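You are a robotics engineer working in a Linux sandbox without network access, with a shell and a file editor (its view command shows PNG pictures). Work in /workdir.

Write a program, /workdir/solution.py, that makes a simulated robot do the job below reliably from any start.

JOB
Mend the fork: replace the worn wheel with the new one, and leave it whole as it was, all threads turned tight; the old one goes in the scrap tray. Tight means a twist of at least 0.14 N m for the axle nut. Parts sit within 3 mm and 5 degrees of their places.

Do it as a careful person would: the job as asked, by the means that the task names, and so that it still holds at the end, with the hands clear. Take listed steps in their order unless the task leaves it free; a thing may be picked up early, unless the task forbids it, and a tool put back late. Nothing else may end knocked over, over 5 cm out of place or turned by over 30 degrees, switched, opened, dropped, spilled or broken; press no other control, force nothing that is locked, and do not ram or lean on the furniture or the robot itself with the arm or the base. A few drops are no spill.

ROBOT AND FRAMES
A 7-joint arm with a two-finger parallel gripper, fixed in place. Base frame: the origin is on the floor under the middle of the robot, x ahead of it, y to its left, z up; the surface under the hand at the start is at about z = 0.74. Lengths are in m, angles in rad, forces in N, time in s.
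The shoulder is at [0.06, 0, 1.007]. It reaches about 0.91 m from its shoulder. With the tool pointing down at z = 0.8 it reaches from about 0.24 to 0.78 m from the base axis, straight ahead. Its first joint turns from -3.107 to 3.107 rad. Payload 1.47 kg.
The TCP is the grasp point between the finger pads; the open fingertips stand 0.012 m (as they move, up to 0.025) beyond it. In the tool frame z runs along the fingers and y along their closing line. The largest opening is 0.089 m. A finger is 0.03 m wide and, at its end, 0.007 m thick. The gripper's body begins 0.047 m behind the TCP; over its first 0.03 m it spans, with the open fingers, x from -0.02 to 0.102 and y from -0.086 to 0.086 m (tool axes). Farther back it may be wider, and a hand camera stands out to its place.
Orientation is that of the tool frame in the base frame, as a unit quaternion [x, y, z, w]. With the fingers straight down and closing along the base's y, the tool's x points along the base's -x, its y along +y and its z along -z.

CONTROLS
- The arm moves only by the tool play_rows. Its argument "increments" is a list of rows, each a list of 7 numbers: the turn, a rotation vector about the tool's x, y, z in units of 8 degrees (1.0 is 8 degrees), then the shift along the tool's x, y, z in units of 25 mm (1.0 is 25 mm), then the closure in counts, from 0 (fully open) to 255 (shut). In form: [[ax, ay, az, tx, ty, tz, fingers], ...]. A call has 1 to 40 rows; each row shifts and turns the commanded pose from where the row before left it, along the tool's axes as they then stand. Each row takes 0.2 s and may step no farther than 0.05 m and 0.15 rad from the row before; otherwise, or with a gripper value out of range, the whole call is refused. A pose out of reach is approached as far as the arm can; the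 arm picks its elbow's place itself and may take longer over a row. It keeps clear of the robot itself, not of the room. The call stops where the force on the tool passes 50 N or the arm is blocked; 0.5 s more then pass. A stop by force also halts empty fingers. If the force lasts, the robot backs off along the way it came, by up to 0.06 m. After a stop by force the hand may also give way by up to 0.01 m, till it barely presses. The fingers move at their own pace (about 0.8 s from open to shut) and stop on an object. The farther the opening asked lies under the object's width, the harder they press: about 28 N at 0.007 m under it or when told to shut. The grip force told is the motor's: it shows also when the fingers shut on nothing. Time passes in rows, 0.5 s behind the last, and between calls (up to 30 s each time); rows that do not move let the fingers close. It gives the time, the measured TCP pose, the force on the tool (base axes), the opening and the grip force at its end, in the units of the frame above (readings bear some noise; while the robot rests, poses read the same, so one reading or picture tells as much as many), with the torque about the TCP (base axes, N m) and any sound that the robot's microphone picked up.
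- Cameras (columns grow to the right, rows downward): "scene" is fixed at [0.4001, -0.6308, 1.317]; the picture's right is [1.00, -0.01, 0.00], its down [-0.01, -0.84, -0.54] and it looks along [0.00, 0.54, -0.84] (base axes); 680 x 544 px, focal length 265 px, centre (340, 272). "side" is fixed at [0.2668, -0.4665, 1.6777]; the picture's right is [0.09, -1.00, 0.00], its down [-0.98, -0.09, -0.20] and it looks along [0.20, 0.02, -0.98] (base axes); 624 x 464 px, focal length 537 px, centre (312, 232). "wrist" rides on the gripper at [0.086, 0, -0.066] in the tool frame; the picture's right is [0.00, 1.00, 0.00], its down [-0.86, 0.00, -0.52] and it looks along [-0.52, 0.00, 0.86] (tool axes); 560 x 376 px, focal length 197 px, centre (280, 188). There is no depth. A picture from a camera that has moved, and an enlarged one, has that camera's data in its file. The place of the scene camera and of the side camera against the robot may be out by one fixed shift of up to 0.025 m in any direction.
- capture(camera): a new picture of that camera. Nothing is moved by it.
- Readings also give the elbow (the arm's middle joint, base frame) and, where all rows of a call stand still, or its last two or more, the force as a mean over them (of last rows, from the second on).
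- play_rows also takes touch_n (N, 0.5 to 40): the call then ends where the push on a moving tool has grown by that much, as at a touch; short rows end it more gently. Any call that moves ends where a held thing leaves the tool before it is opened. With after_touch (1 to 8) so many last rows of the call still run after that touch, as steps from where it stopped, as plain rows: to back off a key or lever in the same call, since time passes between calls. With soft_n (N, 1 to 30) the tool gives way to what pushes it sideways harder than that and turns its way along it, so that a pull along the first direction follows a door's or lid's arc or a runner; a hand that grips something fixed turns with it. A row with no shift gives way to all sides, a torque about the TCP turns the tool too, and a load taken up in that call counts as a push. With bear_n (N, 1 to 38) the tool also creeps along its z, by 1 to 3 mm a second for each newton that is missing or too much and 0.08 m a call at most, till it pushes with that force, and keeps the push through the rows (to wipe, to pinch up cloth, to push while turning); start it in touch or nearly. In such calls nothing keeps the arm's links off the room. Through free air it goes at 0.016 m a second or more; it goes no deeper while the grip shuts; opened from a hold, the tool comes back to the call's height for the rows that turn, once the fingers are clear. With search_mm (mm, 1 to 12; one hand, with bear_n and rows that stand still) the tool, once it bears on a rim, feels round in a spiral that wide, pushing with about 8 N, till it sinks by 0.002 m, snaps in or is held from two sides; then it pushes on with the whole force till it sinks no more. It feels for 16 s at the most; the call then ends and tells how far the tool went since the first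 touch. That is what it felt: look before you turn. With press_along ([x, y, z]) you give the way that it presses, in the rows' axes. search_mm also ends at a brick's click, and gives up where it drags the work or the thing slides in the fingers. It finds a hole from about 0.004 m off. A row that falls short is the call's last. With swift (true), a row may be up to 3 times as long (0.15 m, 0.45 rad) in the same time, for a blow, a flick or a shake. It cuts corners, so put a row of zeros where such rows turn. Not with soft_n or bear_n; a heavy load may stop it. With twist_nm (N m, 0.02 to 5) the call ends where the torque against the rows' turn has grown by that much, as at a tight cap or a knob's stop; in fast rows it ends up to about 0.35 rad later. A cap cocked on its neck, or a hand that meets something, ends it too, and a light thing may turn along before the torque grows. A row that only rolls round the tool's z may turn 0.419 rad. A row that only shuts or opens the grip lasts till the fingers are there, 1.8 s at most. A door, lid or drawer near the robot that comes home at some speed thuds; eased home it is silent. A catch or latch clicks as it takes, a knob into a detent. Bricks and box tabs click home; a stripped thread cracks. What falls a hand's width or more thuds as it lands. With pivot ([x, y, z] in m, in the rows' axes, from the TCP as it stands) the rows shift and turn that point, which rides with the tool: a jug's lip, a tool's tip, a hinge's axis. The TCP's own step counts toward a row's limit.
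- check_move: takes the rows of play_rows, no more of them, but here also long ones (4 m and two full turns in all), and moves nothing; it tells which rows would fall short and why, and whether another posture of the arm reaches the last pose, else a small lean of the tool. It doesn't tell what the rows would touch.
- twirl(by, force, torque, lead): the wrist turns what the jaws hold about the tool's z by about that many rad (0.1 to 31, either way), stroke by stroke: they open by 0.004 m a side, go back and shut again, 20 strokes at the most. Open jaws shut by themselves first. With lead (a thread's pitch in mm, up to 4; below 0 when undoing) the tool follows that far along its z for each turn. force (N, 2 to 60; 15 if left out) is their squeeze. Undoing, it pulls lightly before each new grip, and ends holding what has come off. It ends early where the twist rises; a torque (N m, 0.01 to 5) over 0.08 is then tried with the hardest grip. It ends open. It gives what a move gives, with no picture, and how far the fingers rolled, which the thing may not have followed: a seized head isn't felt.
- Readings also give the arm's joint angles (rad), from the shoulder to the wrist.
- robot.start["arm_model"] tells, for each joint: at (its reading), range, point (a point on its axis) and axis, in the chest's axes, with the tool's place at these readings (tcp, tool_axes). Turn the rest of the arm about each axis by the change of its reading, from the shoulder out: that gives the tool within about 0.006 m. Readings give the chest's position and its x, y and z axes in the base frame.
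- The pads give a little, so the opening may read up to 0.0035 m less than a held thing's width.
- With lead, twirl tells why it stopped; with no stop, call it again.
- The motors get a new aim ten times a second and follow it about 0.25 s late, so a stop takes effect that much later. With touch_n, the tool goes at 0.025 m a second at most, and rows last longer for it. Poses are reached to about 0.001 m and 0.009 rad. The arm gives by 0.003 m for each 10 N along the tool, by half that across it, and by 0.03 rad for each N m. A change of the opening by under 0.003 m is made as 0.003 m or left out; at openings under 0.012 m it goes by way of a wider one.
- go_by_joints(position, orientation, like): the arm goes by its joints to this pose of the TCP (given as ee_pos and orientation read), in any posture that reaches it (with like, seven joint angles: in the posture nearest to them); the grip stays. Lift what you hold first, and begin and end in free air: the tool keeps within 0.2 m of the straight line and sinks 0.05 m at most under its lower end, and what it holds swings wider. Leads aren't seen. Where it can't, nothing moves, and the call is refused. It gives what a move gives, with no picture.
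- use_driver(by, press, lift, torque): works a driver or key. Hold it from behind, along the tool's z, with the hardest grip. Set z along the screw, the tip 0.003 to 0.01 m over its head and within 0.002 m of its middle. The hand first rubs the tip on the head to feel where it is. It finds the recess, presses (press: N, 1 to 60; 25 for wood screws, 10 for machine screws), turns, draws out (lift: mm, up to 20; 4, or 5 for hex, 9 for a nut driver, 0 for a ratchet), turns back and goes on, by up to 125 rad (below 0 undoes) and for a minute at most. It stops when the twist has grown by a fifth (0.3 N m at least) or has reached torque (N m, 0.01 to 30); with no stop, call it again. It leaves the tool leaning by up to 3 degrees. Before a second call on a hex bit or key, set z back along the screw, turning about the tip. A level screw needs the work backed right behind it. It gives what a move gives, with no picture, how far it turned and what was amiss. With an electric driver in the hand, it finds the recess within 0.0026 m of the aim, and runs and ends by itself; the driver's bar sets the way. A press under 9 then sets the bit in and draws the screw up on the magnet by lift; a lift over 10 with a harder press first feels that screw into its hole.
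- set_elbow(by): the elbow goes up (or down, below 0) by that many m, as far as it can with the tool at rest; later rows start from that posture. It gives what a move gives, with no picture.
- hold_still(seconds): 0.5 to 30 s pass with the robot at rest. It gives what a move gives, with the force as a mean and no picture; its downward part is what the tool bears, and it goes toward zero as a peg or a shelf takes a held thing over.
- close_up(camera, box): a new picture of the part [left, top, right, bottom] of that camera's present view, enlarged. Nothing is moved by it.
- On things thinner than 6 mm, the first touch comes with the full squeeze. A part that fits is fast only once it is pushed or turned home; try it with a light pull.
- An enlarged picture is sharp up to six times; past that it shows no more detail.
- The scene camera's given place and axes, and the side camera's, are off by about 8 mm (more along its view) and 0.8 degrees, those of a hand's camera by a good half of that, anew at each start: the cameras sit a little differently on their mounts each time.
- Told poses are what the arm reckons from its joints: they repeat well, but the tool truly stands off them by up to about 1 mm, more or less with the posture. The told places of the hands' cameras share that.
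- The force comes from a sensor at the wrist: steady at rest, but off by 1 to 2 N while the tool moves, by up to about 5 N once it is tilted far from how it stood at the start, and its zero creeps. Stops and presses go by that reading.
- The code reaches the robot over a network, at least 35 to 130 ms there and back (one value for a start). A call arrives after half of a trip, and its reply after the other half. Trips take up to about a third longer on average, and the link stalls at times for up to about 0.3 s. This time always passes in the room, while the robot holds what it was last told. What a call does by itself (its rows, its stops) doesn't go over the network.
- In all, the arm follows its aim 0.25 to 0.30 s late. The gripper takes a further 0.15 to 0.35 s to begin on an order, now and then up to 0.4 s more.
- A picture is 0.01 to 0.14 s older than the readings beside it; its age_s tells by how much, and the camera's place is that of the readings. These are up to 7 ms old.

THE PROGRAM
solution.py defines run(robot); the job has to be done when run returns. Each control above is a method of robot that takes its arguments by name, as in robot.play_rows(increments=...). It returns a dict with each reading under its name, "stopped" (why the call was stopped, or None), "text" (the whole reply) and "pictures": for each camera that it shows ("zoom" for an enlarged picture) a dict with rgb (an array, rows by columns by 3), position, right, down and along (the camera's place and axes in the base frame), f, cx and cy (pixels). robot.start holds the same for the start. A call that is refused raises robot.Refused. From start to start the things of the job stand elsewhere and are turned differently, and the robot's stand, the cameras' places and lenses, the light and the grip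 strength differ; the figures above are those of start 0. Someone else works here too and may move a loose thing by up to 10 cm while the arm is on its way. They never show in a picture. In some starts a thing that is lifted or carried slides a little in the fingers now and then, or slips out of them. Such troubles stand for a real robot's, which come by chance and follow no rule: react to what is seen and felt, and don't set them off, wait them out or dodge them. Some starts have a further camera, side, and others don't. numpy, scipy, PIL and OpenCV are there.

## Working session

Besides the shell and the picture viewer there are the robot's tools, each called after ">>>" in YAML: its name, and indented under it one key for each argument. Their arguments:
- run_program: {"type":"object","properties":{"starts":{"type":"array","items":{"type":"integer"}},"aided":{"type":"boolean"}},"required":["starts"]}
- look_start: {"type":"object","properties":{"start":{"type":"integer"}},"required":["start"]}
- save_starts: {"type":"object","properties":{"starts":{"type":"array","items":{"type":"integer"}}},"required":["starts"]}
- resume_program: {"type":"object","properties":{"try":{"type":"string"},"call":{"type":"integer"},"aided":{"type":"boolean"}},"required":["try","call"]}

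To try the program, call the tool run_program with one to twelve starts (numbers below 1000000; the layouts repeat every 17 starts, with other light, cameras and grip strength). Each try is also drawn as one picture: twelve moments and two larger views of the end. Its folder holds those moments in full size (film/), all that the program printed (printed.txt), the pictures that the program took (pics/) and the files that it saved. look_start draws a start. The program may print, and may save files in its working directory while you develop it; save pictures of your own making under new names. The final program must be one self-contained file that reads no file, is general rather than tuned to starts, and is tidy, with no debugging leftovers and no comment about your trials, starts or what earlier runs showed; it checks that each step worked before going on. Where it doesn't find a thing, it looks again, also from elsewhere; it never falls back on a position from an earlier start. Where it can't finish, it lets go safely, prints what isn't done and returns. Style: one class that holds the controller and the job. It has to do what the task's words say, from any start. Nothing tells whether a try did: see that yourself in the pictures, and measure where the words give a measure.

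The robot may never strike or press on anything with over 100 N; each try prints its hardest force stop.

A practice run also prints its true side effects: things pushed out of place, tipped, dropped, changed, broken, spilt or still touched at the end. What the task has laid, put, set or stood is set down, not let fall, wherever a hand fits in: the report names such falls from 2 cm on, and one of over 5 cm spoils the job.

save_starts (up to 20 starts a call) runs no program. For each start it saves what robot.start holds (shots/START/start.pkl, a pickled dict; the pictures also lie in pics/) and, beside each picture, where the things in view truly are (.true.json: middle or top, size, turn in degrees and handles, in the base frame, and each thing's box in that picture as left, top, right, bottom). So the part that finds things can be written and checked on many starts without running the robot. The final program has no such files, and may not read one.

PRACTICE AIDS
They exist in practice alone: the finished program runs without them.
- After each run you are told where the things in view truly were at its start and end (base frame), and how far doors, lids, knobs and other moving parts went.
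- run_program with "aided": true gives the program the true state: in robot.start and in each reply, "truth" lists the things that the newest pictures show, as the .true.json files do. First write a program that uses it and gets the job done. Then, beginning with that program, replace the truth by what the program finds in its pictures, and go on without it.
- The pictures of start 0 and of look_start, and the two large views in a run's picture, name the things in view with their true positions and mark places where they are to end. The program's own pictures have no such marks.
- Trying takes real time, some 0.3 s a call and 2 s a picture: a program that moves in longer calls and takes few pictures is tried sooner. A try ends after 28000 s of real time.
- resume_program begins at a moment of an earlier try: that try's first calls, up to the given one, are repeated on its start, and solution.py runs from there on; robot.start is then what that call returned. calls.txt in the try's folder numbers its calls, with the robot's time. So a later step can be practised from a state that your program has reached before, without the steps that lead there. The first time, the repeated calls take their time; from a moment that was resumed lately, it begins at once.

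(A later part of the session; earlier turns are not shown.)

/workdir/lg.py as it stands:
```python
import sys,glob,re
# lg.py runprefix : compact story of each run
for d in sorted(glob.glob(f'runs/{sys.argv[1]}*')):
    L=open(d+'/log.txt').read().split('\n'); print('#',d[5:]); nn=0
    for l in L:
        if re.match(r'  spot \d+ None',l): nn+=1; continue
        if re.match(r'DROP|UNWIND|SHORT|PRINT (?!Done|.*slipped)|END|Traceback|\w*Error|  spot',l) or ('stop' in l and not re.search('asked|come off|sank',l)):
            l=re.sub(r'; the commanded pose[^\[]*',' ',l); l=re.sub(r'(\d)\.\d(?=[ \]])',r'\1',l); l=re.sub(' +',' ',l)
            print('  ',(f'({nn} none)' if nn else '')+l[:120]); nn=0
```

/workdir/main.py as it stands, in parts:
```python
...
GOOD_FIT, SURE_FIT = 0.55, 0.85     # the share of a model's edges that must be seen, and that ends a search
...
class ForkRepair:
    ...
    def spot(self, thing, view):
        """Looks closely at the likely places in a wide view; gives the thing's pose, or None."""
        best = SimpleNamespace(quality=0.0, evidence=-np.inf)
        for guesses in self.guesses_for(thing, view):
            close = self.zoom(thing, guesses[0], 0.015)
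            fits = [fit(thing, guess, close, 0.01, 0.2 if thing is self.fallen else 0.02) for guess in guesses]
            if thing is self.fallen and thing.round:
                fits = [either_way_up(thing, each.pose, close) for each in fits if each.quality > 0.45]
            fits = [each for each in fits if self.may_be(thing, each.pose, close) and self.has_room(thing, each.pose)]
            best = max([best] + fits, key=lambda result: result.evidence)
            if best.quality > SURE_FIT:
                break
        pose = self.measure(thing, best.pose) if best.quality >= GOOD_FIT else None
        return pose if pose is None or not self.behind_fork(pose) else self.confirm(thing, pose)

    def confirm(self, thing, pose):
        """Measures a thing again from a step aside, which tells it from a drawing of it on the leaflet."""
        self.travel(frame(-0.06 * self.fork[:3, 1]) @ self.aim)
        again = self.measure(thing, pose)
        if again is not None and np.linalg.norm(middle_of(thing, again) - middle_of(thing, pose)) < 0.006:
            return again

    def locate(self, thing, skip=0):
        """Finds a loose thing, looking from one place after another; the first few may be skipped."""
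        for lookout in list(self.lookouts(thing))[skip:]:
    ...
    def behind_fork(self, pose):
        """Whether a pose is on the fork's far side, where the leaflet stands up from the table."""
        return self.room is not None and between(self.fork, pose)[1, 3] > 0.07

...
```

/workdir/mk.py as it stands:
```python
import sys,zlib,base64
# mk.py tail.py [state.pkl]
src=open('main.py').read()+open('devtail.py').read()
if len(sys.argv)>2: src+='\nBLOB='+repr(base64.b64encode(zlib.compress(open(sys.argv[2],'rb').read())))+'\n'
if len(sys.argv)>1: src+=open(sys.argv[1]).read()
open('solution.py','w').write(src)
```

>>> run_program:
  starts: [98,101,102,103,105,106]
  aided: true

```text
start 98: the program ran to its end; ended at 560 s after 187 calls; force stops 0; side effects: none; picture: runs/035_start98/film.png
truly, at the start (base frame, m): new wheel middle [0.551, 0.223, 0.757], turned 42.0 degrees; red fork leg middle [0.716, 0.161, 0.812], turned -45.0 degrees; axle nut middle [0.7, 0.177, 0.824], turned -45.0 degrees; worn wheel middle [0.7, 0.177, 0.789], turned -45.0 degrees; scrap tray top [0.742, -0.041, 0.744], turned -59.0 degrees; shaft nut middle [0.371, 0.35, 0.747], turned -45.0 degrees
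truly, at the end (base frame, m): new wheel middle [0.549, 0.201, 0.757], turned 134.0 degrees; red fork leg middle [0.603, 0.092, 0.745], turned -64.0 degrees; axle nut middle [0.644, 0.276, 0.747], turned -128.0 degrees; worn wheel middle [0.742, -0.041, 0.761], turned 109.0 degrees; scrap tray top [0.741, -0.041, 0.744], turned -59.0 degrees; shaft nut middle [0.371, 0.35, 0.747], turned -45.0 degrees; roller bearing middle [0.435, 0.407, 0.744], turned 116.0 degrees; belt pulley middle [0.325, 0.417, 0.748], turned -45.0 degrees; scrap tray middle [0.741, -0.041, 0.754], turned -59.0 degrees; orange star wheel middle [0.417, 0.495, 0.747], turned 47.0 degrees
Trying again: the fork leg slipped out of the fingers.
Trying again: the worn wheel slipped out of the fingers.
Stopped: enough. Not done: fit the new wheel; put the fork leg back; screw the axle nut tight; check the tray and clear the hand.

start 101: the program ran to its end; ended at 511 s after 217 calls; force stops 0; side effects: none; picture: runs/035_start101/film.png
truly, at the start (base frame, m): new wheel middle [0.498, -0.221, 0.757], turned -77.0 degrees; red fork leg middle [0.47, -0.392, 0.812], turned -90.0 degrees; axle nut middle [0.47, -0.37, 0.824], turned -90.0 degrees; worn wheel middle [0.47, -0.37, 0.789], turned -90.0 degrees; scrap tray top [0.334, -0.513, 0.744], turned -62.0 degrees; roller shaft middle [0.46, 0.18, 0.83], turned -90.0 degrees; orange star wheel middle [0.495, 0.055, 0.747], turned 2.0 degrees; roller bearing middle [0.445, -0.02, 0.744], turned 71.0 degrees; belt pulley middle [0.375, 0.065, 0.748], turned -90.0 degrees; shaft nut middle [0.36, -0.015, 0.747], turned -90.0 degrees; roller leaflet middle [0.749, 0.18, 0.873], turned -90.0 degrees; green intake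 wheel middle [0.51, 0.31, 0.75], turned -44.0 degrees; green intake wheel middle [0.45, 0.385, 0.75], turned 48.0 degrees
truly, at the end (base frame, m): new wheel middle [0.5, -0.23, 0.757], turned 12.0 degrees; red fork leg middle [0.396, -0.232, 0.745], turned -91.0 degrees; axle nut middle [0.35, -0.321, 0.747], turned -98.0 degrees; worn wheel middle [0.335, -0.512, 0.761], turned 47.0 degrees; scrap tray top [0.335, -0.513, 0.744], turned -63.0 degrees; roller bearing middle [0.445, -0.02, 0.744], turned 71.0 degrees; fork leaflet middle [0.727, -0.444, 0.873], turned -108.0 degrees; shaft nut middle [0.36, -0.015, 0.747], turned -90.0 degrees; orange star wheel middle [0.495, 0.055, 0.747], turned 2.0 degrees; belt pulley middle [0.375, 0.065, 0.748], turned -90.0 degrees; scrap tray middle [0.335, -0.513, 0.754], turned -63.0 degrees; roller shaft middle [0.46, 0.18, 0.83], turned -90.0 degrees
Trying again: the worn wheel slipped out of the fingers.
Trying again: the worn wheel slipped out of the fingers.
Trying again: the worn wheel slipped out of the fingers.
Trying again: the worn wheel slipped out of the fingers.
Stopped: enough. Not done: fit the new wheel; put the fork leg back; screw the axle nut tight; check the tray and clear the hand.

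start 102: the program ran to its end; ended at 819 s after 537 calls; force stops 0; side effects: sf bald on the floor; sf bald was dropped, not set down; picture: runs/035_start102/film.png
truly, at the start (base frame, m): new wheel middle [0.554, -0.234, 0.757], turned -13.0 degrees; red fork leg middle [0.47, -0.392, 0.812], turned -90.0 degrees; axle nut middle [0.47, -0.37, 0.824], turned -90.0 degrees; worn wheel middle [0.47, -0.37, 0.789], turned -90.0 degrees; scrap tray top [0.436, -0.581, 0.744], turned -68.0 degrees; roller bearing middle [0.445, -0.02, 0.744], turned 71.0 degrees; orange star wheel middle [0.495, 0.055, 0.747], turned 2.0 degrees; shaft nut middle [0.36, -0.015, 0.747], turned -90.0 degrees; belt pulley middle [0.375, 0.065, 0.748], turned -90.0 degrees; roller shaft middle [0.46, 0.18, 0.83], turned -90.0 degrees; roller leaflet middle [0.749, 0.18, 0.873], turned -90.0 degrees
truly, at the end (base frame, m): new wheel middle [0.554, -0.234, 0.757], turned -13.0 degrees; red fork leg middle [0.348, -0.363, 0.745], turned -91.0 degrees; axle nut middle [0.455, -0.259, 0.747], turned -74.0 degrees; worn wheel middle [-1.059, -0.615, 0.038], turned -93.0 degrees; scrap tray top [0.436, -0.581, 0.744], turned -68.0 degrees; scrap tray middle [0.436, -0.581, 0.754], turned -68.0 degrees; fork leaflet middle [0.803, -0.428, 0.873], turned -85.0 degrees
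Trying again: the worn wheel slipped out of the fingers.
For now, the worn wheel was not found.
Stopped: the worn wheel is not in the tray. Not done: put the worn wheel in the scrap tray; fit the new wheel; put the fork leg back; screw the axle nut tight; check the tray and clear the hand.

start 103: the program ran to its end; ended at 614 s after 216 calls; force stops 0; side effects: none; picture: runs/035_start103/film.png
truly, at the start (base frame, m): new wheel middle [0.366, -0.179, 0.757], turned 135.0 degrees; red fork leg middle [0.47, -0.392, 0.812], turned -90.0 degrees; axle nut middle [0.47, -0.37, 0.824], turned -90.0 degrees; worn wheel middle [0.47, -0.37, 0.789], turned -90.0 degrees; scrap tray top [0.336, -0.537, 0.744], turned -101.0 degrees; shaft nut middle [0.36, -0.015, 0.747], turned -90.0 degrees; roller bearing middle [0.445, -0.02, 0.744], turned 71.0 degrees; belt pulley middle [0.375, 0.065, 0.748], turned -90.0 degrees; roller shaft middle [0.46, 0.18, 0.83], turned -90.0 degrees; orange star wheel middle [0.495, 0.055, 0.747], turned 2.0 degrees
truly, at the end (base frame, m): new wheel middle [0.318, -0.244, 0.757], turned 2.0 degrees; red fork leg middle [0.351, -0.363, 0.745], turned -90.0 degrees; axle nut middle [0.47, -0.258, 0.747], turned -112.0 degrees; worn wheel middle [0.334, -0.539, 0.761], turned -116.0 degrees; scrap tray top [0.335, -0.539, 0.744], turned -100.0 degrees; shaft nut middle [0.36, -0.015, 0.747], turned -90.0 degrees; roller bearing middle [0.445, -0.02, 0.744], turned 71.0 degrees; scrap tray middle [0.335, -0.539, 0.754], turned -100.0 degrees; belt pulley middle [0.375, 0.065, 0.748], turned -90.0 degrees; orange star wheel middle [0.495, 0.055, 0.747], turned 2.0 degrees
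Trying again: the worn wheel slipped out of the fingers.
Trying again: the worn wheel slipped out of the fingers.
Trying again: the worn wheel slipped out of the fingers.
Trying again: the worn wheel slipped out of the fingers.
Stopped: enough. Not done: fit the new wheel; put the fork leg back; screw the axle nut tight; check the tray and clear the hand.

start 105: the program ran to its end; ended at 483 s after 190 calls; force stops 0; side effects: none; picture: runs/035_start105/film.png
truly, at the start (base frame, m): new wheel middle [0.198, 0.596, 0.757], turned -54.0 degrees; red fork leg middle [0.342, 0.52, 0.812], turned 0.0 degrees; axle nut middle [0.32, 0.52, 0.824], turned 0.0 degrees; worn wheel middle [0.32, 0.52, 0.789], turned 0.0 degrees; scrap tray top [0.548, 0.499, 0.744], turned -18.0 degrees
truly, at the end (base frame, m): new wheel middle [0.433, 0.37, 0.757], turned -54.0 degrees; red fork leg middle [0.311, 0.398, 0.745], turned 0.0 degrees; axle nut middle [0.209, 0.492, 0.747], turned -9.0 degrees; worn wheel middle [0.55, 0.5, 0.761], turned -19.0 degrees; scrap tray top [0.549, 0.499, 0.744], turned -18.0 degrees; scrap tray middle [0.549, 0.499, 0.754], turned -18.0 degrees
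Trying again: the worn wheel slipped out of the fingers.
Trying again: the worn wheel slipped out of the fingers.
Trying again: the worn wheel slipped out of the fingers.
Trying again: the worn wheel slipped out of the fingers.
Stopped: enough. Not done: fit the new wheel; put the fork leg back; screw the axle nut tight; check the tray and clear the hand.

start 106: the program ran to its end; ended at 486 s after 214 calls; force stops 0; side effects: none; picture: runs/035_start106/film.png
truly, at the start (base frame, m): new wheel middle [0.105, 0.603, 0.757], turned 10.0 degrees; red fork leg middle [0.242, 0.52, 0.812], turned 0.0 degrees; axle nut middle [0.22, 0.52, 0.824], turned 0.0 degrees; worn wheel middle [0.22, 0.52, 0.789], turned 0.0 degrees; scrap tray top [0.397, 0.478, 0.744], turned -5.0 degrees; shaft nut middle [-0.135, 0.41, 0.747], turned 0.0 degrees; roller bearing middle [-0.13, 0.495, 0.744], turned 161.0 degrees; belt pulley middle [-0.215, 0.425, 0.748], turned 0.0 degrees; orange star wheel middle [-0.205, 0.545, 0.747], turned 92.0 degrees; roller shaft middle [-0.33, 0.51, 0.83], turned 0.0 degrees
truly, at the end (base frame, m): new wheel middle [0.095, 0.399, 0.757], turned 12.0 degrees; red fork leg middle [0.214, 0.399, 0.745], turned 0.0 degrees; axle nut middle [0.111, 0.504, 0.747], turned -9.0 degrees; worn wheel middle [0.397, 0.477, 0.761], turned 139.0 degrees; scrap tray top [0.397, 0.478, 0.744], turned -5.0 degrees; shaft nut middle [-0.135, 0.41, 0.747], turned 0.0 degrees; roller bearing middle [-0.13, 0.495, 0.744], turned 161.0 degrees; scrap tray middle [0.397, 0.478, 0.754], turned -5.0 degrees; belt pulley middle [-0.215, 0.425, 0.748], turned 0.0 degrees; orange star wheel middle [-0.205, 0.545, 0.747], turned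 92.0 degrees
Trying again: the worn wheel slipped out of the fingers.
Trying again: the worn wheel slipped out of the fingers.
Trying again: the worn wheel slipped out of the fingers.
Trying again: the worn wheel slipped out of the fingers.
Stopped: enough. Not done: fit the new wheel; put the fork leg back; screw the axle nut tight; check the tray and clear the hand.
```

```bash
cd /workdir; grep "^SIL" runs/035*/log.txt | sed 's/runs.035_start//; s/.log.txt:SIL//' | awk '$4>8 || ($5!="t0") || NR%5==0'; python lg.py 035_start102 | cut -c1-120 | head; python lg.py 035_start105 | cut -c1-120
```

```text
101 168 err 1 t25 q0.94 0.40 0.47 0.16 0.28 0.42 0.17 0.28 0.61 0.17
102 261 err 1673 t90 q0.61 0.34 0.60 0.18 0.32 0.36 0.17 0.31 0.33 0.16
102 312 err 1661 t68 q0.69 0.43 0.65 0.21 0.40 0.47 0.20 0.39 0.66 0.20
102 535 err 1663 t67 q0.62 0.44 0.54 0.19 0.44 0.94 0.20 0.44 0.94 0.20
103 89 err 1 t31 q0.92 0.34 0.37 0.17 0.32 0.39 0.17 0.10 0.32 0.18
103 148 err 1 t0 q0.92 0.40 0.48 0.09 0.34 0.53 0.10 0.51 1.15 0.11
105 103 err 1 t0 q0.96 0.45 0.50 0.10 0.34 0.48 0.14 0.42 0.94 0.15
106 84 err 1 t0 q0.83 0.52 0.57 0.07 0.39 0.53 0.14 0.38 0.88 0.15
98 76 err 0 t0 q0.85 0.52 0.59 0.07 0.40 0.58 0.13 0.39 0.85 0.14
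98 101 err 1 t159 q0.93 0.47 0.58 0.10 0.18 0.55 0.11 0.18 0.19 0.11
# 035_start102
   UNWIND 3 was 1.82 [-0.084, 0.009, -0.113, 1.679, -0.003, 1.454, 0.002]
   DROP 75 worn wheel from [107 -16 139] to [ 273 -1523 -701. ] tilt 90
   (14 none) spot 261 [ 81 -74. 78] y-3 t90 cpu5.3
   SHORT 263 row 14 (row 14: the arm is stretched; short by 0.002 m and 0.07 rad)
   SHORT 264 row 1 (row 1: the arm is stretched; short by 0.002 m and 0.07 rad)
   (2 none) spot 312 [ 60 -72 41] y89 t68 cpu6.0
   (14 none)PRINT For now, the worn wheel was not found.
   SHORT 494 row 6 (row 6: the arm is stretched; short by 0.002 m and 0.052 rad)
   SHORT 495 row 2 (row 2: the arm is stretched; short by 0.003 m and 0.14 rad)
# 035_start105
   DROP 69 worn wheel from [ 0 0 134] to [-110 -146 17. ] tilt 0
    spot 84 [-111 -147. -0. ] y0 t0 cpu8.2
   DROP 96 worn wheel from [-111 -147 85] to [-110 -147 17. ] tilt 0
    spot 103 [-110 -147 0] y0 t0 cpu0.4
   DROP 115 worn wheel from [-111 -147 85] to [-111 -148 17. ] tilt 0
    spot 122 [-111 -148 -0. ] y0 t0 cpu0.4
   DROP 134 worn wheel from [-111 -148 135] to [-111 -143 17. ] tilt 0
    spot 141 [-111 -143 -0. ] y0 t0 cpu0.4
   == 169 423s transfer new wheel stop
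   PRINT Stopped: enough. Not done: fit the new wheel; put the fork leg back; screw the axle nut tight; check the tray a
   END 190 483 22.068000269 elbow 1.082 wound 1.15
```

```bash
cd /workdir; cat > ed8.py <<'E'
s=open('main.py').read()
def rep(a,b,n=1):
    global s
    assert s.count(a)==n,(s.count(a),a); s=s.replace(a,b)
rep('''        return pose if pose is None or not self.behind_fork(pose) else self.confirm(thing, pose)
''','''        if pose is not None and (self.behind_fork(pose) or thing is self.fallen and best.quality < SURE_FIT):
            return self.confirm(thing, pose)
        return pose
''')
rep('''        """Measures a thing again from a step aside, which tells it from a drawing of it on the leaflet."""''',
'''        """Measures a thing again from a step aside, which tells it from a shadow or a drawing on the leaflet."""''')
rep('''            return again

''','''            return again
        return None

''')
open('main.py','w').write(s)
E
python ed8.py; python mk.py
```

```text
(no output)
```

>>> run_program:
  starts: [1300,2311,3322,4333,5344,6355,7366,8377,9388,10399,11410,12421]
  aided: true

```text
start 1300: the program ran to its end; ended at 578 s after 171 calls; force stops 0; side effects: none; picture: runs/036_start1300/film.png
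truly, at the start (base frame, m): new wheel middle [0.257, 0.345, 0.757], turned 131.0 degrees; red fork leg middle [0.468, 0.338, 0.812], turned -45.0 degrees; axle nut middle [0.453, 0.354, 0.824], turned -45.0 degrees; worn wheel middle [0.453, 0.354, 0.789], turned -45.0 degrees; scrap tray top [0.607, 0.202, 0.744], turned -45.0 degrees; scrap tray middle [0.607, 0.202, 0.754], turned -45.0 degrees
truly, at the end (base frame, m): new wheel middle [0.452, 0.353, 0.789], turned 55.0 degrees; red fork leg middle [0.468, 0.338, 0.812], turned -45.0 degrees; axle nut middle [0.453, 0.354, 0.824], turned -55.0 degrees; worn wheel middle [0.608, 0.201, 0.761], turned -45.0 degrees; scrap tray top [0.608, 0.202, 0.744], turned -45.0 degrees; scrap tray middle [0.608, 0.202, 0.754], turned -45.0 degrees; fork leaflet middle [0.765, 0.5, 0.873], turned -46.0 degrees
Done: the new wheel is fitted, the nut is home and tight, and the worn wheel lies in the tray.

start 2311: the program ran to its end; ended at 645 s after 206 calls; force stops 0; side effects: none; picture: runs/036_start2311/film.png
truly, at the start (base frame, m): new wheel middle [0.498, -0.221, 0.757], turned -77.0 degrees; red fork leg middle [0.47, -0.392, 0.812], turned -90.0 degrees; axle nut middle [0.47, -0.37, 0.824], turned -90.0 degrees; worn wheel middle [0.47, -0.37, 0.789], turned -90.0 degrees; scrap tray top [0.334, -0.513, 0.744], turned -62.0 degrees; scrap tray middle [0.334, -0.513, 0.754], turned -62.0 degrees; fork leaflet middle [0.727, -0.444, 0.873], turned -108.0 degrees; roller bearing middle [0.445, -0.02, 0.744], turned 71.0 degrees; shaft nut middle [0.36, -0.015, 0.747], turned -90.0 degrees
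truly, at the end (base frame, m): new wheel middle [0.47, -0.37, 0.789], turned -62.0 degrees; red fork leg middle [0.471, -0.392, 0.812], turned -90.0 degrees; axle nut middle [0.47, -0.37, 0.824], turned 75.0 degrees; worn wheel middle [0.333, -0.514, 0.761], turned -92.0 degrees; scrap tray top [0.334, -0.514, 0.744], turned -62.0 degrees; scrap tray middle [0.334, -0.514, 0.754], turned -62.0 degrees; fork leaflet middle [0.727, -0.444, 0.873], turned -108.0 degrees
Trying again: the new wheel slipped out of the fingers.
Trying again: the axle nut slipped out of the fingers.
Done: the new wheel is fitted, the nut is home and tight, and the worn wheel lies in the tray.

start 3322: the program ran to its end; ended at 611 s after 169 calls; force stops 0; side effects: none; picture: runs/036_start3322/film.png
truly, at the start (base frame, m): new wheel middle [0.37, 0.482, 0.757], turned -19.0 degrees; red fork leg middle [0.52, 0.458, 0.812], turned -90.0 degrees; axle nut middle [0.52, 0.48, 0.824], turned -90.0 degrees; worn wheel middle [0.52, 0.48, 0.789], turned -90.0 degrees; scrap tray top [0.524, 0.275, 0.744], turned -116.0 degrees; scrap tray middle [0.524, 0.275, 0.754], turned -116.0 degrees; teal camp t-shirt middle [0.5, -0.248, 0.766], its own corners (two of the hem, then the upper outer ends) [[0.445, -0.271, 0.746], [0.47, -0.224, 0.742], [0.509, -0.281, 0.741], [0.498, -0.102, 0.747]], the middle of its top edge [0.54, -0.21, 0.742], 20% lying open
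truly, at the end (base frame, m): new wheel middle [0.52, 0.48, 0.789], turned -111.0 degrees; red fork leg middle [0.52, 0.458, 0.812], turned -90.0 degrees; axle nut middle [0.52, 0.48, 0.824], turned -96.0 degrees; worn wheel middle [0.524, 0.275, 0.761], turned 94.0 degrees; scrap tray top [0.524, 0.275, 0.744], turned -116.0 degrees; scrap tray middle [0.524, 0.275, 0.754], turned -116.0 degrees; fork leaflet middle [0.783, 0.464, 0.873], turned -91.0 degrees
Done: the new wheel is fitted, the nut is home and tight, and the worn wheel lies in the tray.

start 4333: the program ran to its end; ended at 588 s after 169 calls; force stops 0; side effects: none; picture: runs/036_start4333/film.png
truly, at the start (base frame, m): new wheel middle [0.385, 0.55, 0.757], turned -145.0 degrees; red fork leg middle [0.47, 0.408, 0.812], turned -90.0 degrees; axle nut middle [0.47, 0.43, 0.824], turned -90.0 degrees; worn wheel middle [0.47, 0.43, 0.789], turned -90.0 degrees; scrap tray top [0.461, 0.241, 0.744], turned -103.0 degrees; scrap tray middle [0.461, 0.241, 0.754], turned -103.0 degrees
truly, at the end (base frame, m): new wheel middle [0.47, 0.43, 0.789], turned -148.0 degrees; red fork leg middle [0.47, 0.409, 0.812], turned -90.0 degrees; axle nut middle [0.47, 0.43, 0.824], turned -88.0 degrees; worn wheel middle [0.46, 0.239, 0.761], turned 108.0 degrees; scrap tray top [0.461, 0.241, 0.744], turned -102.0 degrees; scrap tray middle [0.461, 0.241, 0.754], turned -102.0 degrees; fork leaflet middle [0.709, 0.308, 0.873], turned -104.0 degrees
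Done: the new wheel is fitted, the nut is home and tight, and the worn wheel lies in the tray.

start 5344: the program ran to its end; ended at 598 s after 171 calls; force stops 0; side effects: none; picture: runs/036_start5344/film.png
truly, at the start (base frame, m): new wheel middle [-0.001, 0.675, 0.757], turned -151.0 degrees; red fork leg middle [0.142, 0.62, 0.812], turned 0.0 degrees; axle nut middle [0.12, 0.62, 0.824], turned 0.0 degrees; worn wheel middle [0.12, 0.62, 0.789], turned 0.0 degrees; scrap tray top [0.307, 0.663, 0.744], turned 19.0 degrees; shaft nut middle [-0.235, 0.51, 0.747], turned 0.0 degrees; roller bearing middle [-0.23, 0.595, 0.744], turned 161.0 degrees; belt pulley middle [-0.315, 0.525, 0.748], turned 0.0 degrees; orange star wheel middle [-0.305, 0.645, 0.747], turned 92.0 degrees; roller shaft middle [-0.43, 0.61, 0.83], turned 0.0 degrees
truly, at the end (base frame, m): new wheel middle [0.12, 0.62, 0.789], turned -148.0 degrees; red fork leg middle [0.142, 0.62, 0.812], turned 0.0 degrees; axle nut middle [0.12, 0.62, 0.824], turned -13.0 degrees; worn wheel middle [0.307, 0.662, 0.761], turned -128.0 degrees; scrap tray top [0.307, 0.663, 0.744], turned 19.0 degrees; scrap tray middle [0.307, 0.663, 0.754], turned 19.0 degrees; fork leaflet middle [0.185, 0.912, 0.873], turned 10.0 degrees
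Done: the new wheel is fitted, the nut is home and tight, and the worn wheel lies in the tray.

start 6355: the program ran to its end; ended at 603 s after 242 calls; force stops 0; side effects: none; picture: runs/036_start6355/film.png
truly, at the start (base frame, m): new wheel middle [0.312, 0.4, 0.757], turned -118.0 degrees; red fork leg middle [0.47, 0.408, 0.812], turned -90.0 degrees; axle nut middle [0.47, 0.43, 0.824], turned -90.0 degrees; worn wheel middle [0.47, 0.43, 0.789], turned -90.0 degrees; scrap tray top [0.504, 0.249, 0.744], turned -73.0 degrees
truly, at the end (base frame, m): new wheel middle [0.47, 0.43, 0.789], turned 148.0 degrees; red fork leg middle [0.47, 0.408, 0.812], turned -90.0 degrees; axle nut middle [0.411, 0.41, 0.752], turned 90.0 degrees; worn wheel middle [0.503, 0.251, 0.761], turned 74.0 degrees; scrap tray top [0.504, 0.249, 0.744], turned -73.0 degrees; scrap tray middle [0.504, 0.249, 0.754], turned -73.0 degrees; shaft nut middle [0.36, 0.785, 0.747], turned -90.0 degrees; roller bearing middle [0.445, 0.78, 0.744], turned 71.0 degrees; fork leaflet middle [0.714, 0.357, 0.873], turned -88.0 degrees
Trying again: the axle nut slipped out of the fingers.
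Trying again: the axle nut slipped out of the fingers.
Stopped: no place was found to set the axle nut down. Not done: screw the axle nut tight; check the tray and clear the hand.

start 7366: the program ran to its end; ended at 611 s after 174 calls; force stops 0; side effects: none; picture: runs/036_start7366/film.png
truly, at the start (base frame, m): new wheel middle [0.226, 0.336, 0.757], turned -55.0 degrees; red fork leg middle [0.442, 0.52, 0.812], turned 0.0 degrees; axle nut middle [0.42, 0.52, 0.824], turned 0.0 degrees; worn wheel middle [0.42, 0.52, 0.789], turned 0.0 degrees; scrap tray top [0.648, 0.471, 0.744], turned 8.0 degrees; roller shaft middle [-0.13, 0.51, 0.83], turned 0.0 degrees; belt pulley middle [-0.015, 0.425, 0.748], turned 0.0 degrees; shaft nut middle [0.065, 0.41, 0.747], turned 0.0 degrees; roller bearing middle [0.07, 0.495, 0.744], turned 161.0 degrees; orange star wheel middle [-0.005, 0.545, 0.747], turned 92.0 degrees; green intake wheel middle [-0.26, 0.56, 0.75], turned 46.0 degrees; roller leaflet middle [-0.13, 0.799, 0.873], turned 0.0 degrees
truly, at the end (base frame, m): new wheel middle [0.42, 0.52, 0.789], turned 89.0 degrees; red fork leg middle [0.443, 0.52, 0.812], turned 0.0 degrees; axle nut middle [0.42, 0.52, 0.824], turned -7.0 degrees; worn wheel middle [0.65, 0.472, 0.761], turned -21.0 degrees; scrap tray top [0.648, 0.471, 0.744], turned 8.0 degrees; scrap tray middle [0.648, 0.471, 0.754], turned 8.0 degrees; fork leaflet middle [0.491, 0.814, 0.873], turned 11.0 degrees
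Done: the new wheel is fitted, the nut is home and tight, and the worn wheel lies in the tray.

start 8377: the program ran to its end; ended at 606 s after 181 calls; force stops 0; side effects: none; picture: runs/036_start8377/film.png
truly, at the start (base frame, m): new wheel middle [0.551, 0.223, 0.757], turned 42.0 degrees; red fork leg middle [0.716, 0.161, 0.812], turned -45.0 degrees; axle nut middle [0.7, 0.177, 0.824], turned -45.0 degrees; worn wheel middle [0.7, 0.177, 0.789], turned -45.0 degrees; scrap tray top [0.742, -0.041, 0.744], turned -59.0 degrees
truly, at the end (base frame, m): new wheel middle [0.7, 0.177, 0.789], turned -160.0 degrees; red fork leg middle [0.716, 0.161, 0.812], turned -45.0 degrees; axle nut middle [0.7, 0.177, 0.824], turned -55.0 degrees; worn wheel middle [0.743, -0.042, 0.761], turned -30.0 degrees; scrap tray top [0.742, -0.041, 0.744], turned -59.0 degrees; scrap tray middle [0.742, -0.041, 0.754], turned -59.0 degrees
Done: the new wheel is fitted, the nut is home and tight, and the worn wheel lies in the tray.

start 9388: the program ran to its end; ended at 620 s after 187 calls; force stops 0; side effects: none; picture: runs/036_start9388/film.png
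truly, at the start (base frame, m): new wheel middle [0.105, 0.603, 0.757], turned 10.0 degrees; red fork leg middle [0.242, 0.52, 0.812], turned 0.0 degrees; axle nut middle [0.22, 0.52, 0.824], turned 0.0 degrees; worn wheel middle [0.22, 0.52, 0.789], turned 0.0 degrees; scrap tray top [0.397, 0.478, 0.744], turned -5.0 degrees; roller bearing middle [-0.13, 0.495, 0.744], turned 161.0 degrees; shaft nut middle [-0.135, 0.41, 0.747], turned 0.0 degrees
truly, at the end (base frame, m): new wheel middle [0.22, 0.52, 0.789], turned 9.0 degrees; red fork leg middle [0.242, 0.52, 0.812], turned 0.0 degrees; axle nut middle [0.22, 0.52, 0.824], turned -4.0 degrees; worn wheel middle [0.396, 0.478, 0.761], turned 145.0 degrees; scrap tray top [0.397, 0.478, 0.744], turned -5.0 degrees; scrap tray middle [0.397, 0.478, 0.754], turned -5.0 degrees; fork leaflet middle [0.344, 0.788, 0.873], turned -8.0 degrees
Trying again: the fork leg slipped out of the fingers.
Done: the new wheel is fitted, the nut is home and tight, and the worn wheel lies in the tray.

start 10399: the program ran to its end; ended at 605 s after 172 calls; force stops 0; side effects: none; picture: runs/036_start10399/film.png
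truly, at the start (base frame, m): new wheel middle [0.448, -0.337, 0.757], turned 153.0 degrees; red fork leg middle [0.52, -0.492, 0.812], turned -90.0 degrees; axle nut middle [0.52, -0.47, 0.824], turned -90.0 degrees; worn wheel middle [0.52, -0.47, 0.789], turned -90.0 degrees; scrap tray top [0.399, -0.631, 0.744], turned -58.0 degrees; shaft nut middle [0.41, -0.115, 0.747], turned -90.0 degrees; roller bearing middle [0.495, -0.12, 0.744], turned 71.0 degrees; belt pulley middle [0.425, -0.035, 0.748], turned -90.0 degrees; roller shaft middle [0.51, 0.08, 0.83], turned -90.0 degrees; orange star wheel middle [0.545, -0.045, 0.747], turned 2.0 degrees; green intake wheel middle [0.56, 0.21, 0.75], turned -44.0 degrees; roller leaflet middle [0.799, 0.08, 0.873], turned -90.0 degrees
truly, at the end (base frame, m): new wheel middle [0.52, -0.47, 0.789], turned -130.0 degrees; red fork leg middle [0.52, -0.492, 0.812], turned -90.0 degrees; axle nut middle [0.52, -0.47, 0.824], turned -105.0 degrees; worn wheel middle [0.399, -0.633, 0.761], turned -89.0 degrees; scrap tray top [0.399, -0.631, 0.744], turned -58.0 degrees; scrap tray middle [0.399, -0.631, 0.754], turned -58.0 degrees; fork leaflet middle [0.784, -0.534, 0.873], turned -108.0 degrees
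Done: the new wheel is fitted, the nut is home and tight, and the worn wheel lies in the tray.

start 11410: the program ran to its end; ended at 655 s after 171 calls; force stops 0; side effects: none; picture: runs/036_start11410/film.png
truly, at the start (base frame, m): new wheel middle [0.198, 0.596, 0.757], turned -54.0 degrees; red fork leg middle [0.342, 0.52, 0.812], turned 0.0 degrees; axle nut middle [0.32, 0.52, 0.824], turned 0.0 degrees; worn wheel middle [0.32, 0.52, 0.789], turned 0.0 degrees; scrap tray top [0.548, 0.499, 0.744], turned -18.0 degrees
truly, at the end (base frame, m): new wheel middle [0.321, 0.52, 0.789], turned -53.0 degrees; red fork leg middle [0.342, 0.52, 0.812], turned 0.0 degrees; axle nut middle [0.32, 0.52, 0.824], turned 17.0 degrees; worn wheel middle [0.55, 0.499, 0.761], turned 12.0 degrees; scrap tray top [0.549, 0.5, 0.744], turned -18.0 degrees; scrap tray middle [0.549, 0.5, 0.754], turned -18.0 degrees; fork leaflet middle [0.382, 0.839, 0.873], turned 3.0 degrees
Done: the new wheel is fitted, the nut is home and tight, and the worn wheel lies in the tray.

start 12421: the program ran to its end; ended at 603 s after 171 calls; force stops 0; side effects: none; picture: runs/036_start12421/film.png
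truly, at the start (base frame, m): new wheel middle [0.159, 0.579, 0.757], turned -13.0 degrees; red fork leg middle [0.327, 0.55, 0.812], turned -45.0 degrees; axle nut middle [0.311, 0.566, 0.824], turned -45.0 degrees; worn wheel middle [0.311, 0.566, 0.789], turned -45.0 degrees; scrap tray top [0.449, 0.386, 0.744], turned -77.0 degrees; scrap tray middle [0.449, 0.386, 0.754], turned -77.0 degrees; fork leaflet middle [0.549, 0.738, 0.873], turned -59.0 degrees
truly, at the end (base frame, m): new wheel middle [0.311, 0.565, 0.789], turned -10.0 degrees; red fork leg middle [0.326, 0.55, 0.812], turned -45.0 degrees; axle nut middle [0.311, 0.566, 0.824], turned -52.0 degrees; worn wheel middle [0.451, 0.386, 0.761], turned -47.0 degrees; scrap tray top [0.45, 0.386, 0.744], turned -77.0 degrees; scrap tray middle [0.45, 0.386, 0.754], turned -77.0 degrees; fork leaflet middle [0.549, 0.738, 0.873], turned -59.0 degrees
Done: the new wheel is fitted, the nut is home and tight, and the worn wheel lies in the tray.
```

```bash
cd /workdir; sed -n '/transfer axle nut screw_on/,$p' runs/036_start6355/log.txt | sed -E 's/; the commanded pose[^[]*/ /' | cut -c1-190; grep corr runs/036_start6355/log.txt | cut -c1-250
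```

```text
== 126 399s transfer axle nut screw_on
  measure 129 axle nut q0.91 [-110.5    0.2    0. ] y-179.7 t0.0 err [ 0.1 -1.8 -1.9] true tilt 0
  choose_grasp 129 [-110.5    0.2   27.3] y174.9 t180.0 view cpu0.1
  measure 134 axle nut q0.00 None 
  measure 138 axle nut q0.00 None 
  measure 141 axle nut q0.91 [-119.2   62.7    0. ] y89.9 t0.0 err [ 0.2 -0.3 -1.9] true tilt 0
  spot 141 [-119.2   62.7    0. ] y89.9 t0.0 cpu0.3
  choose_grasp 141 [-119.2   62.7   27.3] y178.3 t180.0 view cpu0.1
  measure 146 axle nut q0.91 [-120.    62.5    0.7] y89.9 t0.0 err [-0.6 -0.5 -1.2] true tilt 0
  measure 148 axle nut q0.94 [-120.2   62.7    0.6] y89.9 t0.0 err [-0.8 -0.3 -1.3] true tilt 0
  inhand 150 q0.96 [-0.5 -0.3 -0.5] t4.0 0.026 F [-0.5, 0.3, 0.3] err [-0.4 -0.6 -2.3] true tilt 0
    stop 151 play_rows 15 stopped in row 13: the held thing left the tool [0.5311, 0.5503, 0.8284] [-0.6, 0.4, 0.2]
PRINT Trying again: the axle nut slipped out of the fingers.
  measure 160 axle nut q0.87 [-120.6   18.7   13. ] y-90.1 t180.0 err [ 0.9 -1.3 -1.9] true tilt 180
  spot 160 [-120.6   18.7   13. ] y-90.1 t180.0 cpu1.9
  choose_grasp 160 [-121.2   13.9   29.8] y-97.5 t168.8 view cpu0.1
  measure 165 axle nut q0.90 [-120.6   18.    13. ] y-90.1 t180.0 err [ 0.9 -2.  -1.9] true tilt 180
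  measure 167 axle nut q0.96 [-120.3   17.3   13. ] y-90.1 t180.0 err [ 1.2 -2.8 -1.9] true tilt 180
  inhand 169 q0.95 [ 4.4 -1.  45.2] t168.4 0.026 F [-0.5, 0.5, 0.3] err [ 0.2 -2.2 -2.4] true tilt 180
  parking_pose 170 [-111.9  -13.5   18. ] y107.1 t102.3 cpu3.5
  inhand 173 q0.96 [ 5.4 -0.1 44.9] t168.4 0.0256 F [-0.5, 0.3, -0.7] err [ 1.  -0.2 -0.6] true tilt 102
  inhand 175 q0.98 [ 5.9  0.1 45.3] t168.6 0.0256 F [-0.2, 0.1, -0.9] err [ 0.7  0.1 -1.5] true tilt 102
  lower 176 -1.8 off [-1.6 -0.8] [-0.4, 0.0, 0.4]
  measure 187 axle nut q0.92 [-115.5    4.6   13.5] y89.9 t180.0 err [ 0.1 -1.4 -1.4] true tilt 180
  spot 187 [-115.5    4.6   13.5] y89.9 t180.0 cpu0.4
  choose_grasp 187 [-117.4    0.1   30.2] y-113.5 t168.8 view cpu0.1
  measure 192 axle nut q0.93 [-115.5    4.    13. ] y89.9 t180.0 err [ 0.  -2.  -1.9] true tilt 180
  measure 194 axle nut q0.95 [-116.2    4.3   13.4] y89.9 t180.0 err [-0.7 -1.7 -1.5] true tilt 180
  inhand 196 q0.94 [-4.5  2.3 44.9] t168.6 0.026 F [-0.6, 0.4, 0.0] err [-0.  -2.  -2.8] true tilt 180
    stop 197 play_rows 15 stopped in row 6: the held thing left the tool [0.4679, 0.5477, 0.7955] [-0.6, 0.3, -0.1]
PRINT Trying again: the axle nut slipped out of the fingers.
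  measure 203 axle nut q0.88 [-117.5    5.    13.7] y89.8 t180.0 err [ 0.1 -1.  -1.2] true tilt 180
  spot 203 [-117.5    5.    13.7] y89.8 t180.0 cpu0.4
  choose_grasp 203 [-122.4    5.4   30.5] y175.6 t168.7 view cpu0.1
  measure 208 axle nut q0.93 [-117.8    6.    13.3] y89.8 t180.0 err [-0.3 -0.  -1.6] true tilt 180
  measure 210 axle nut q0.95 [-118.1    5.4   13.4] y89.8 t180.0 err [-0.6 -0.6 -1.5] true tilt 180
  inhand 212 q0.93 [-0.3  4.9 45.7] t173.3 0.026 F [-0.6, 0.3, -0.2] err [ 0.2 -0.3 -2.8] true tilt 180
  parking_pose 213 [-111.9  -12.2   43.2] y-3.3 t96.3 cpu3.7
  inhand 216 q0.87 [-0.5  5.1 44.9] t173.4 0.026 F [-0.1, -0.5, -1.2] err [ 0.5 -0.4 -0.6] true tilt 96
  inhand 218 q0.93 [-1.3  4.5 44.9] t173.3 0.026 F [0.1, -0.1, -1.1] err [ 1.  -0.3 -0.6] true tilt 96
  lower 219 inf off [4.2 7.2] [-0.2, 0.2, -1.3]
  parking_pose 219 [ 129.3 -118.    43.2] y-3.4 t96.3 cpu4.0
  inhand 224 q0.98 [-1.2  4.6 45. ] t173.2 0.026 F [0.1, 0.0, -1.1] err [ 0.6 -0.2  1. ] true tilt 96
  inhand 226 q0.94 [-1.1  4.3 44.7] t173.4 0.026 F [0.0, 0.3, -0.9] err [ 1.  -0.3  0.9] true tilt 96
  lower 227 inf off [3.1 6.1] [0.0, 0.0, -1.4]
  parking_pose 227 [234.2 -88.2  43.4] y-3.7 t96.4 cpu4.4
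  inhand 232 q0.79 [-0.6  4.9 45.4] t173.2 0.026 F [-0.1, -0.4, -1.2] err [ 0.3 -0.5  0.4] true tilt 97
  inhand 235 q0.91 [-0.5  4.8 45.5] t174.0 0.026 F [-0.1, 0.1, -1.4] err [0.8 0.7 0.7] true tilt 97
  lower 236 inf off [3.4 6.2] [0.2, -0.3, -1.7]
PRINT Stopped: no place was found to set the axle nut down. Not done: screw the axle nut tight; check the tray and clear the hand.
  parking_pose 236 [ -38.3 -119.2   19.3] y9.1 t106.6 cpu4.2
    stop 240 play_rows None stopped in row 8: the held thing left the tool [0.3341, 0.4637, 0.9092] [-0.1, 0.0, -0.4]
    sound 240 play_rows heard: thud
END 242 602.6 40.001122796 elbow 0.9611 wound 1.93
  corr [ 5.2 -0.1  4.2] [-26.8  36.9  13. ] fork [469.2 429.4 738.6] -89.8695800721713 {'new wheel': '[  30.4 -158.4   -0.1] y89.9 t0.0', 'scrap tray': '[185.9  35.4  -0.1] y-164.1 t0.0'}
```

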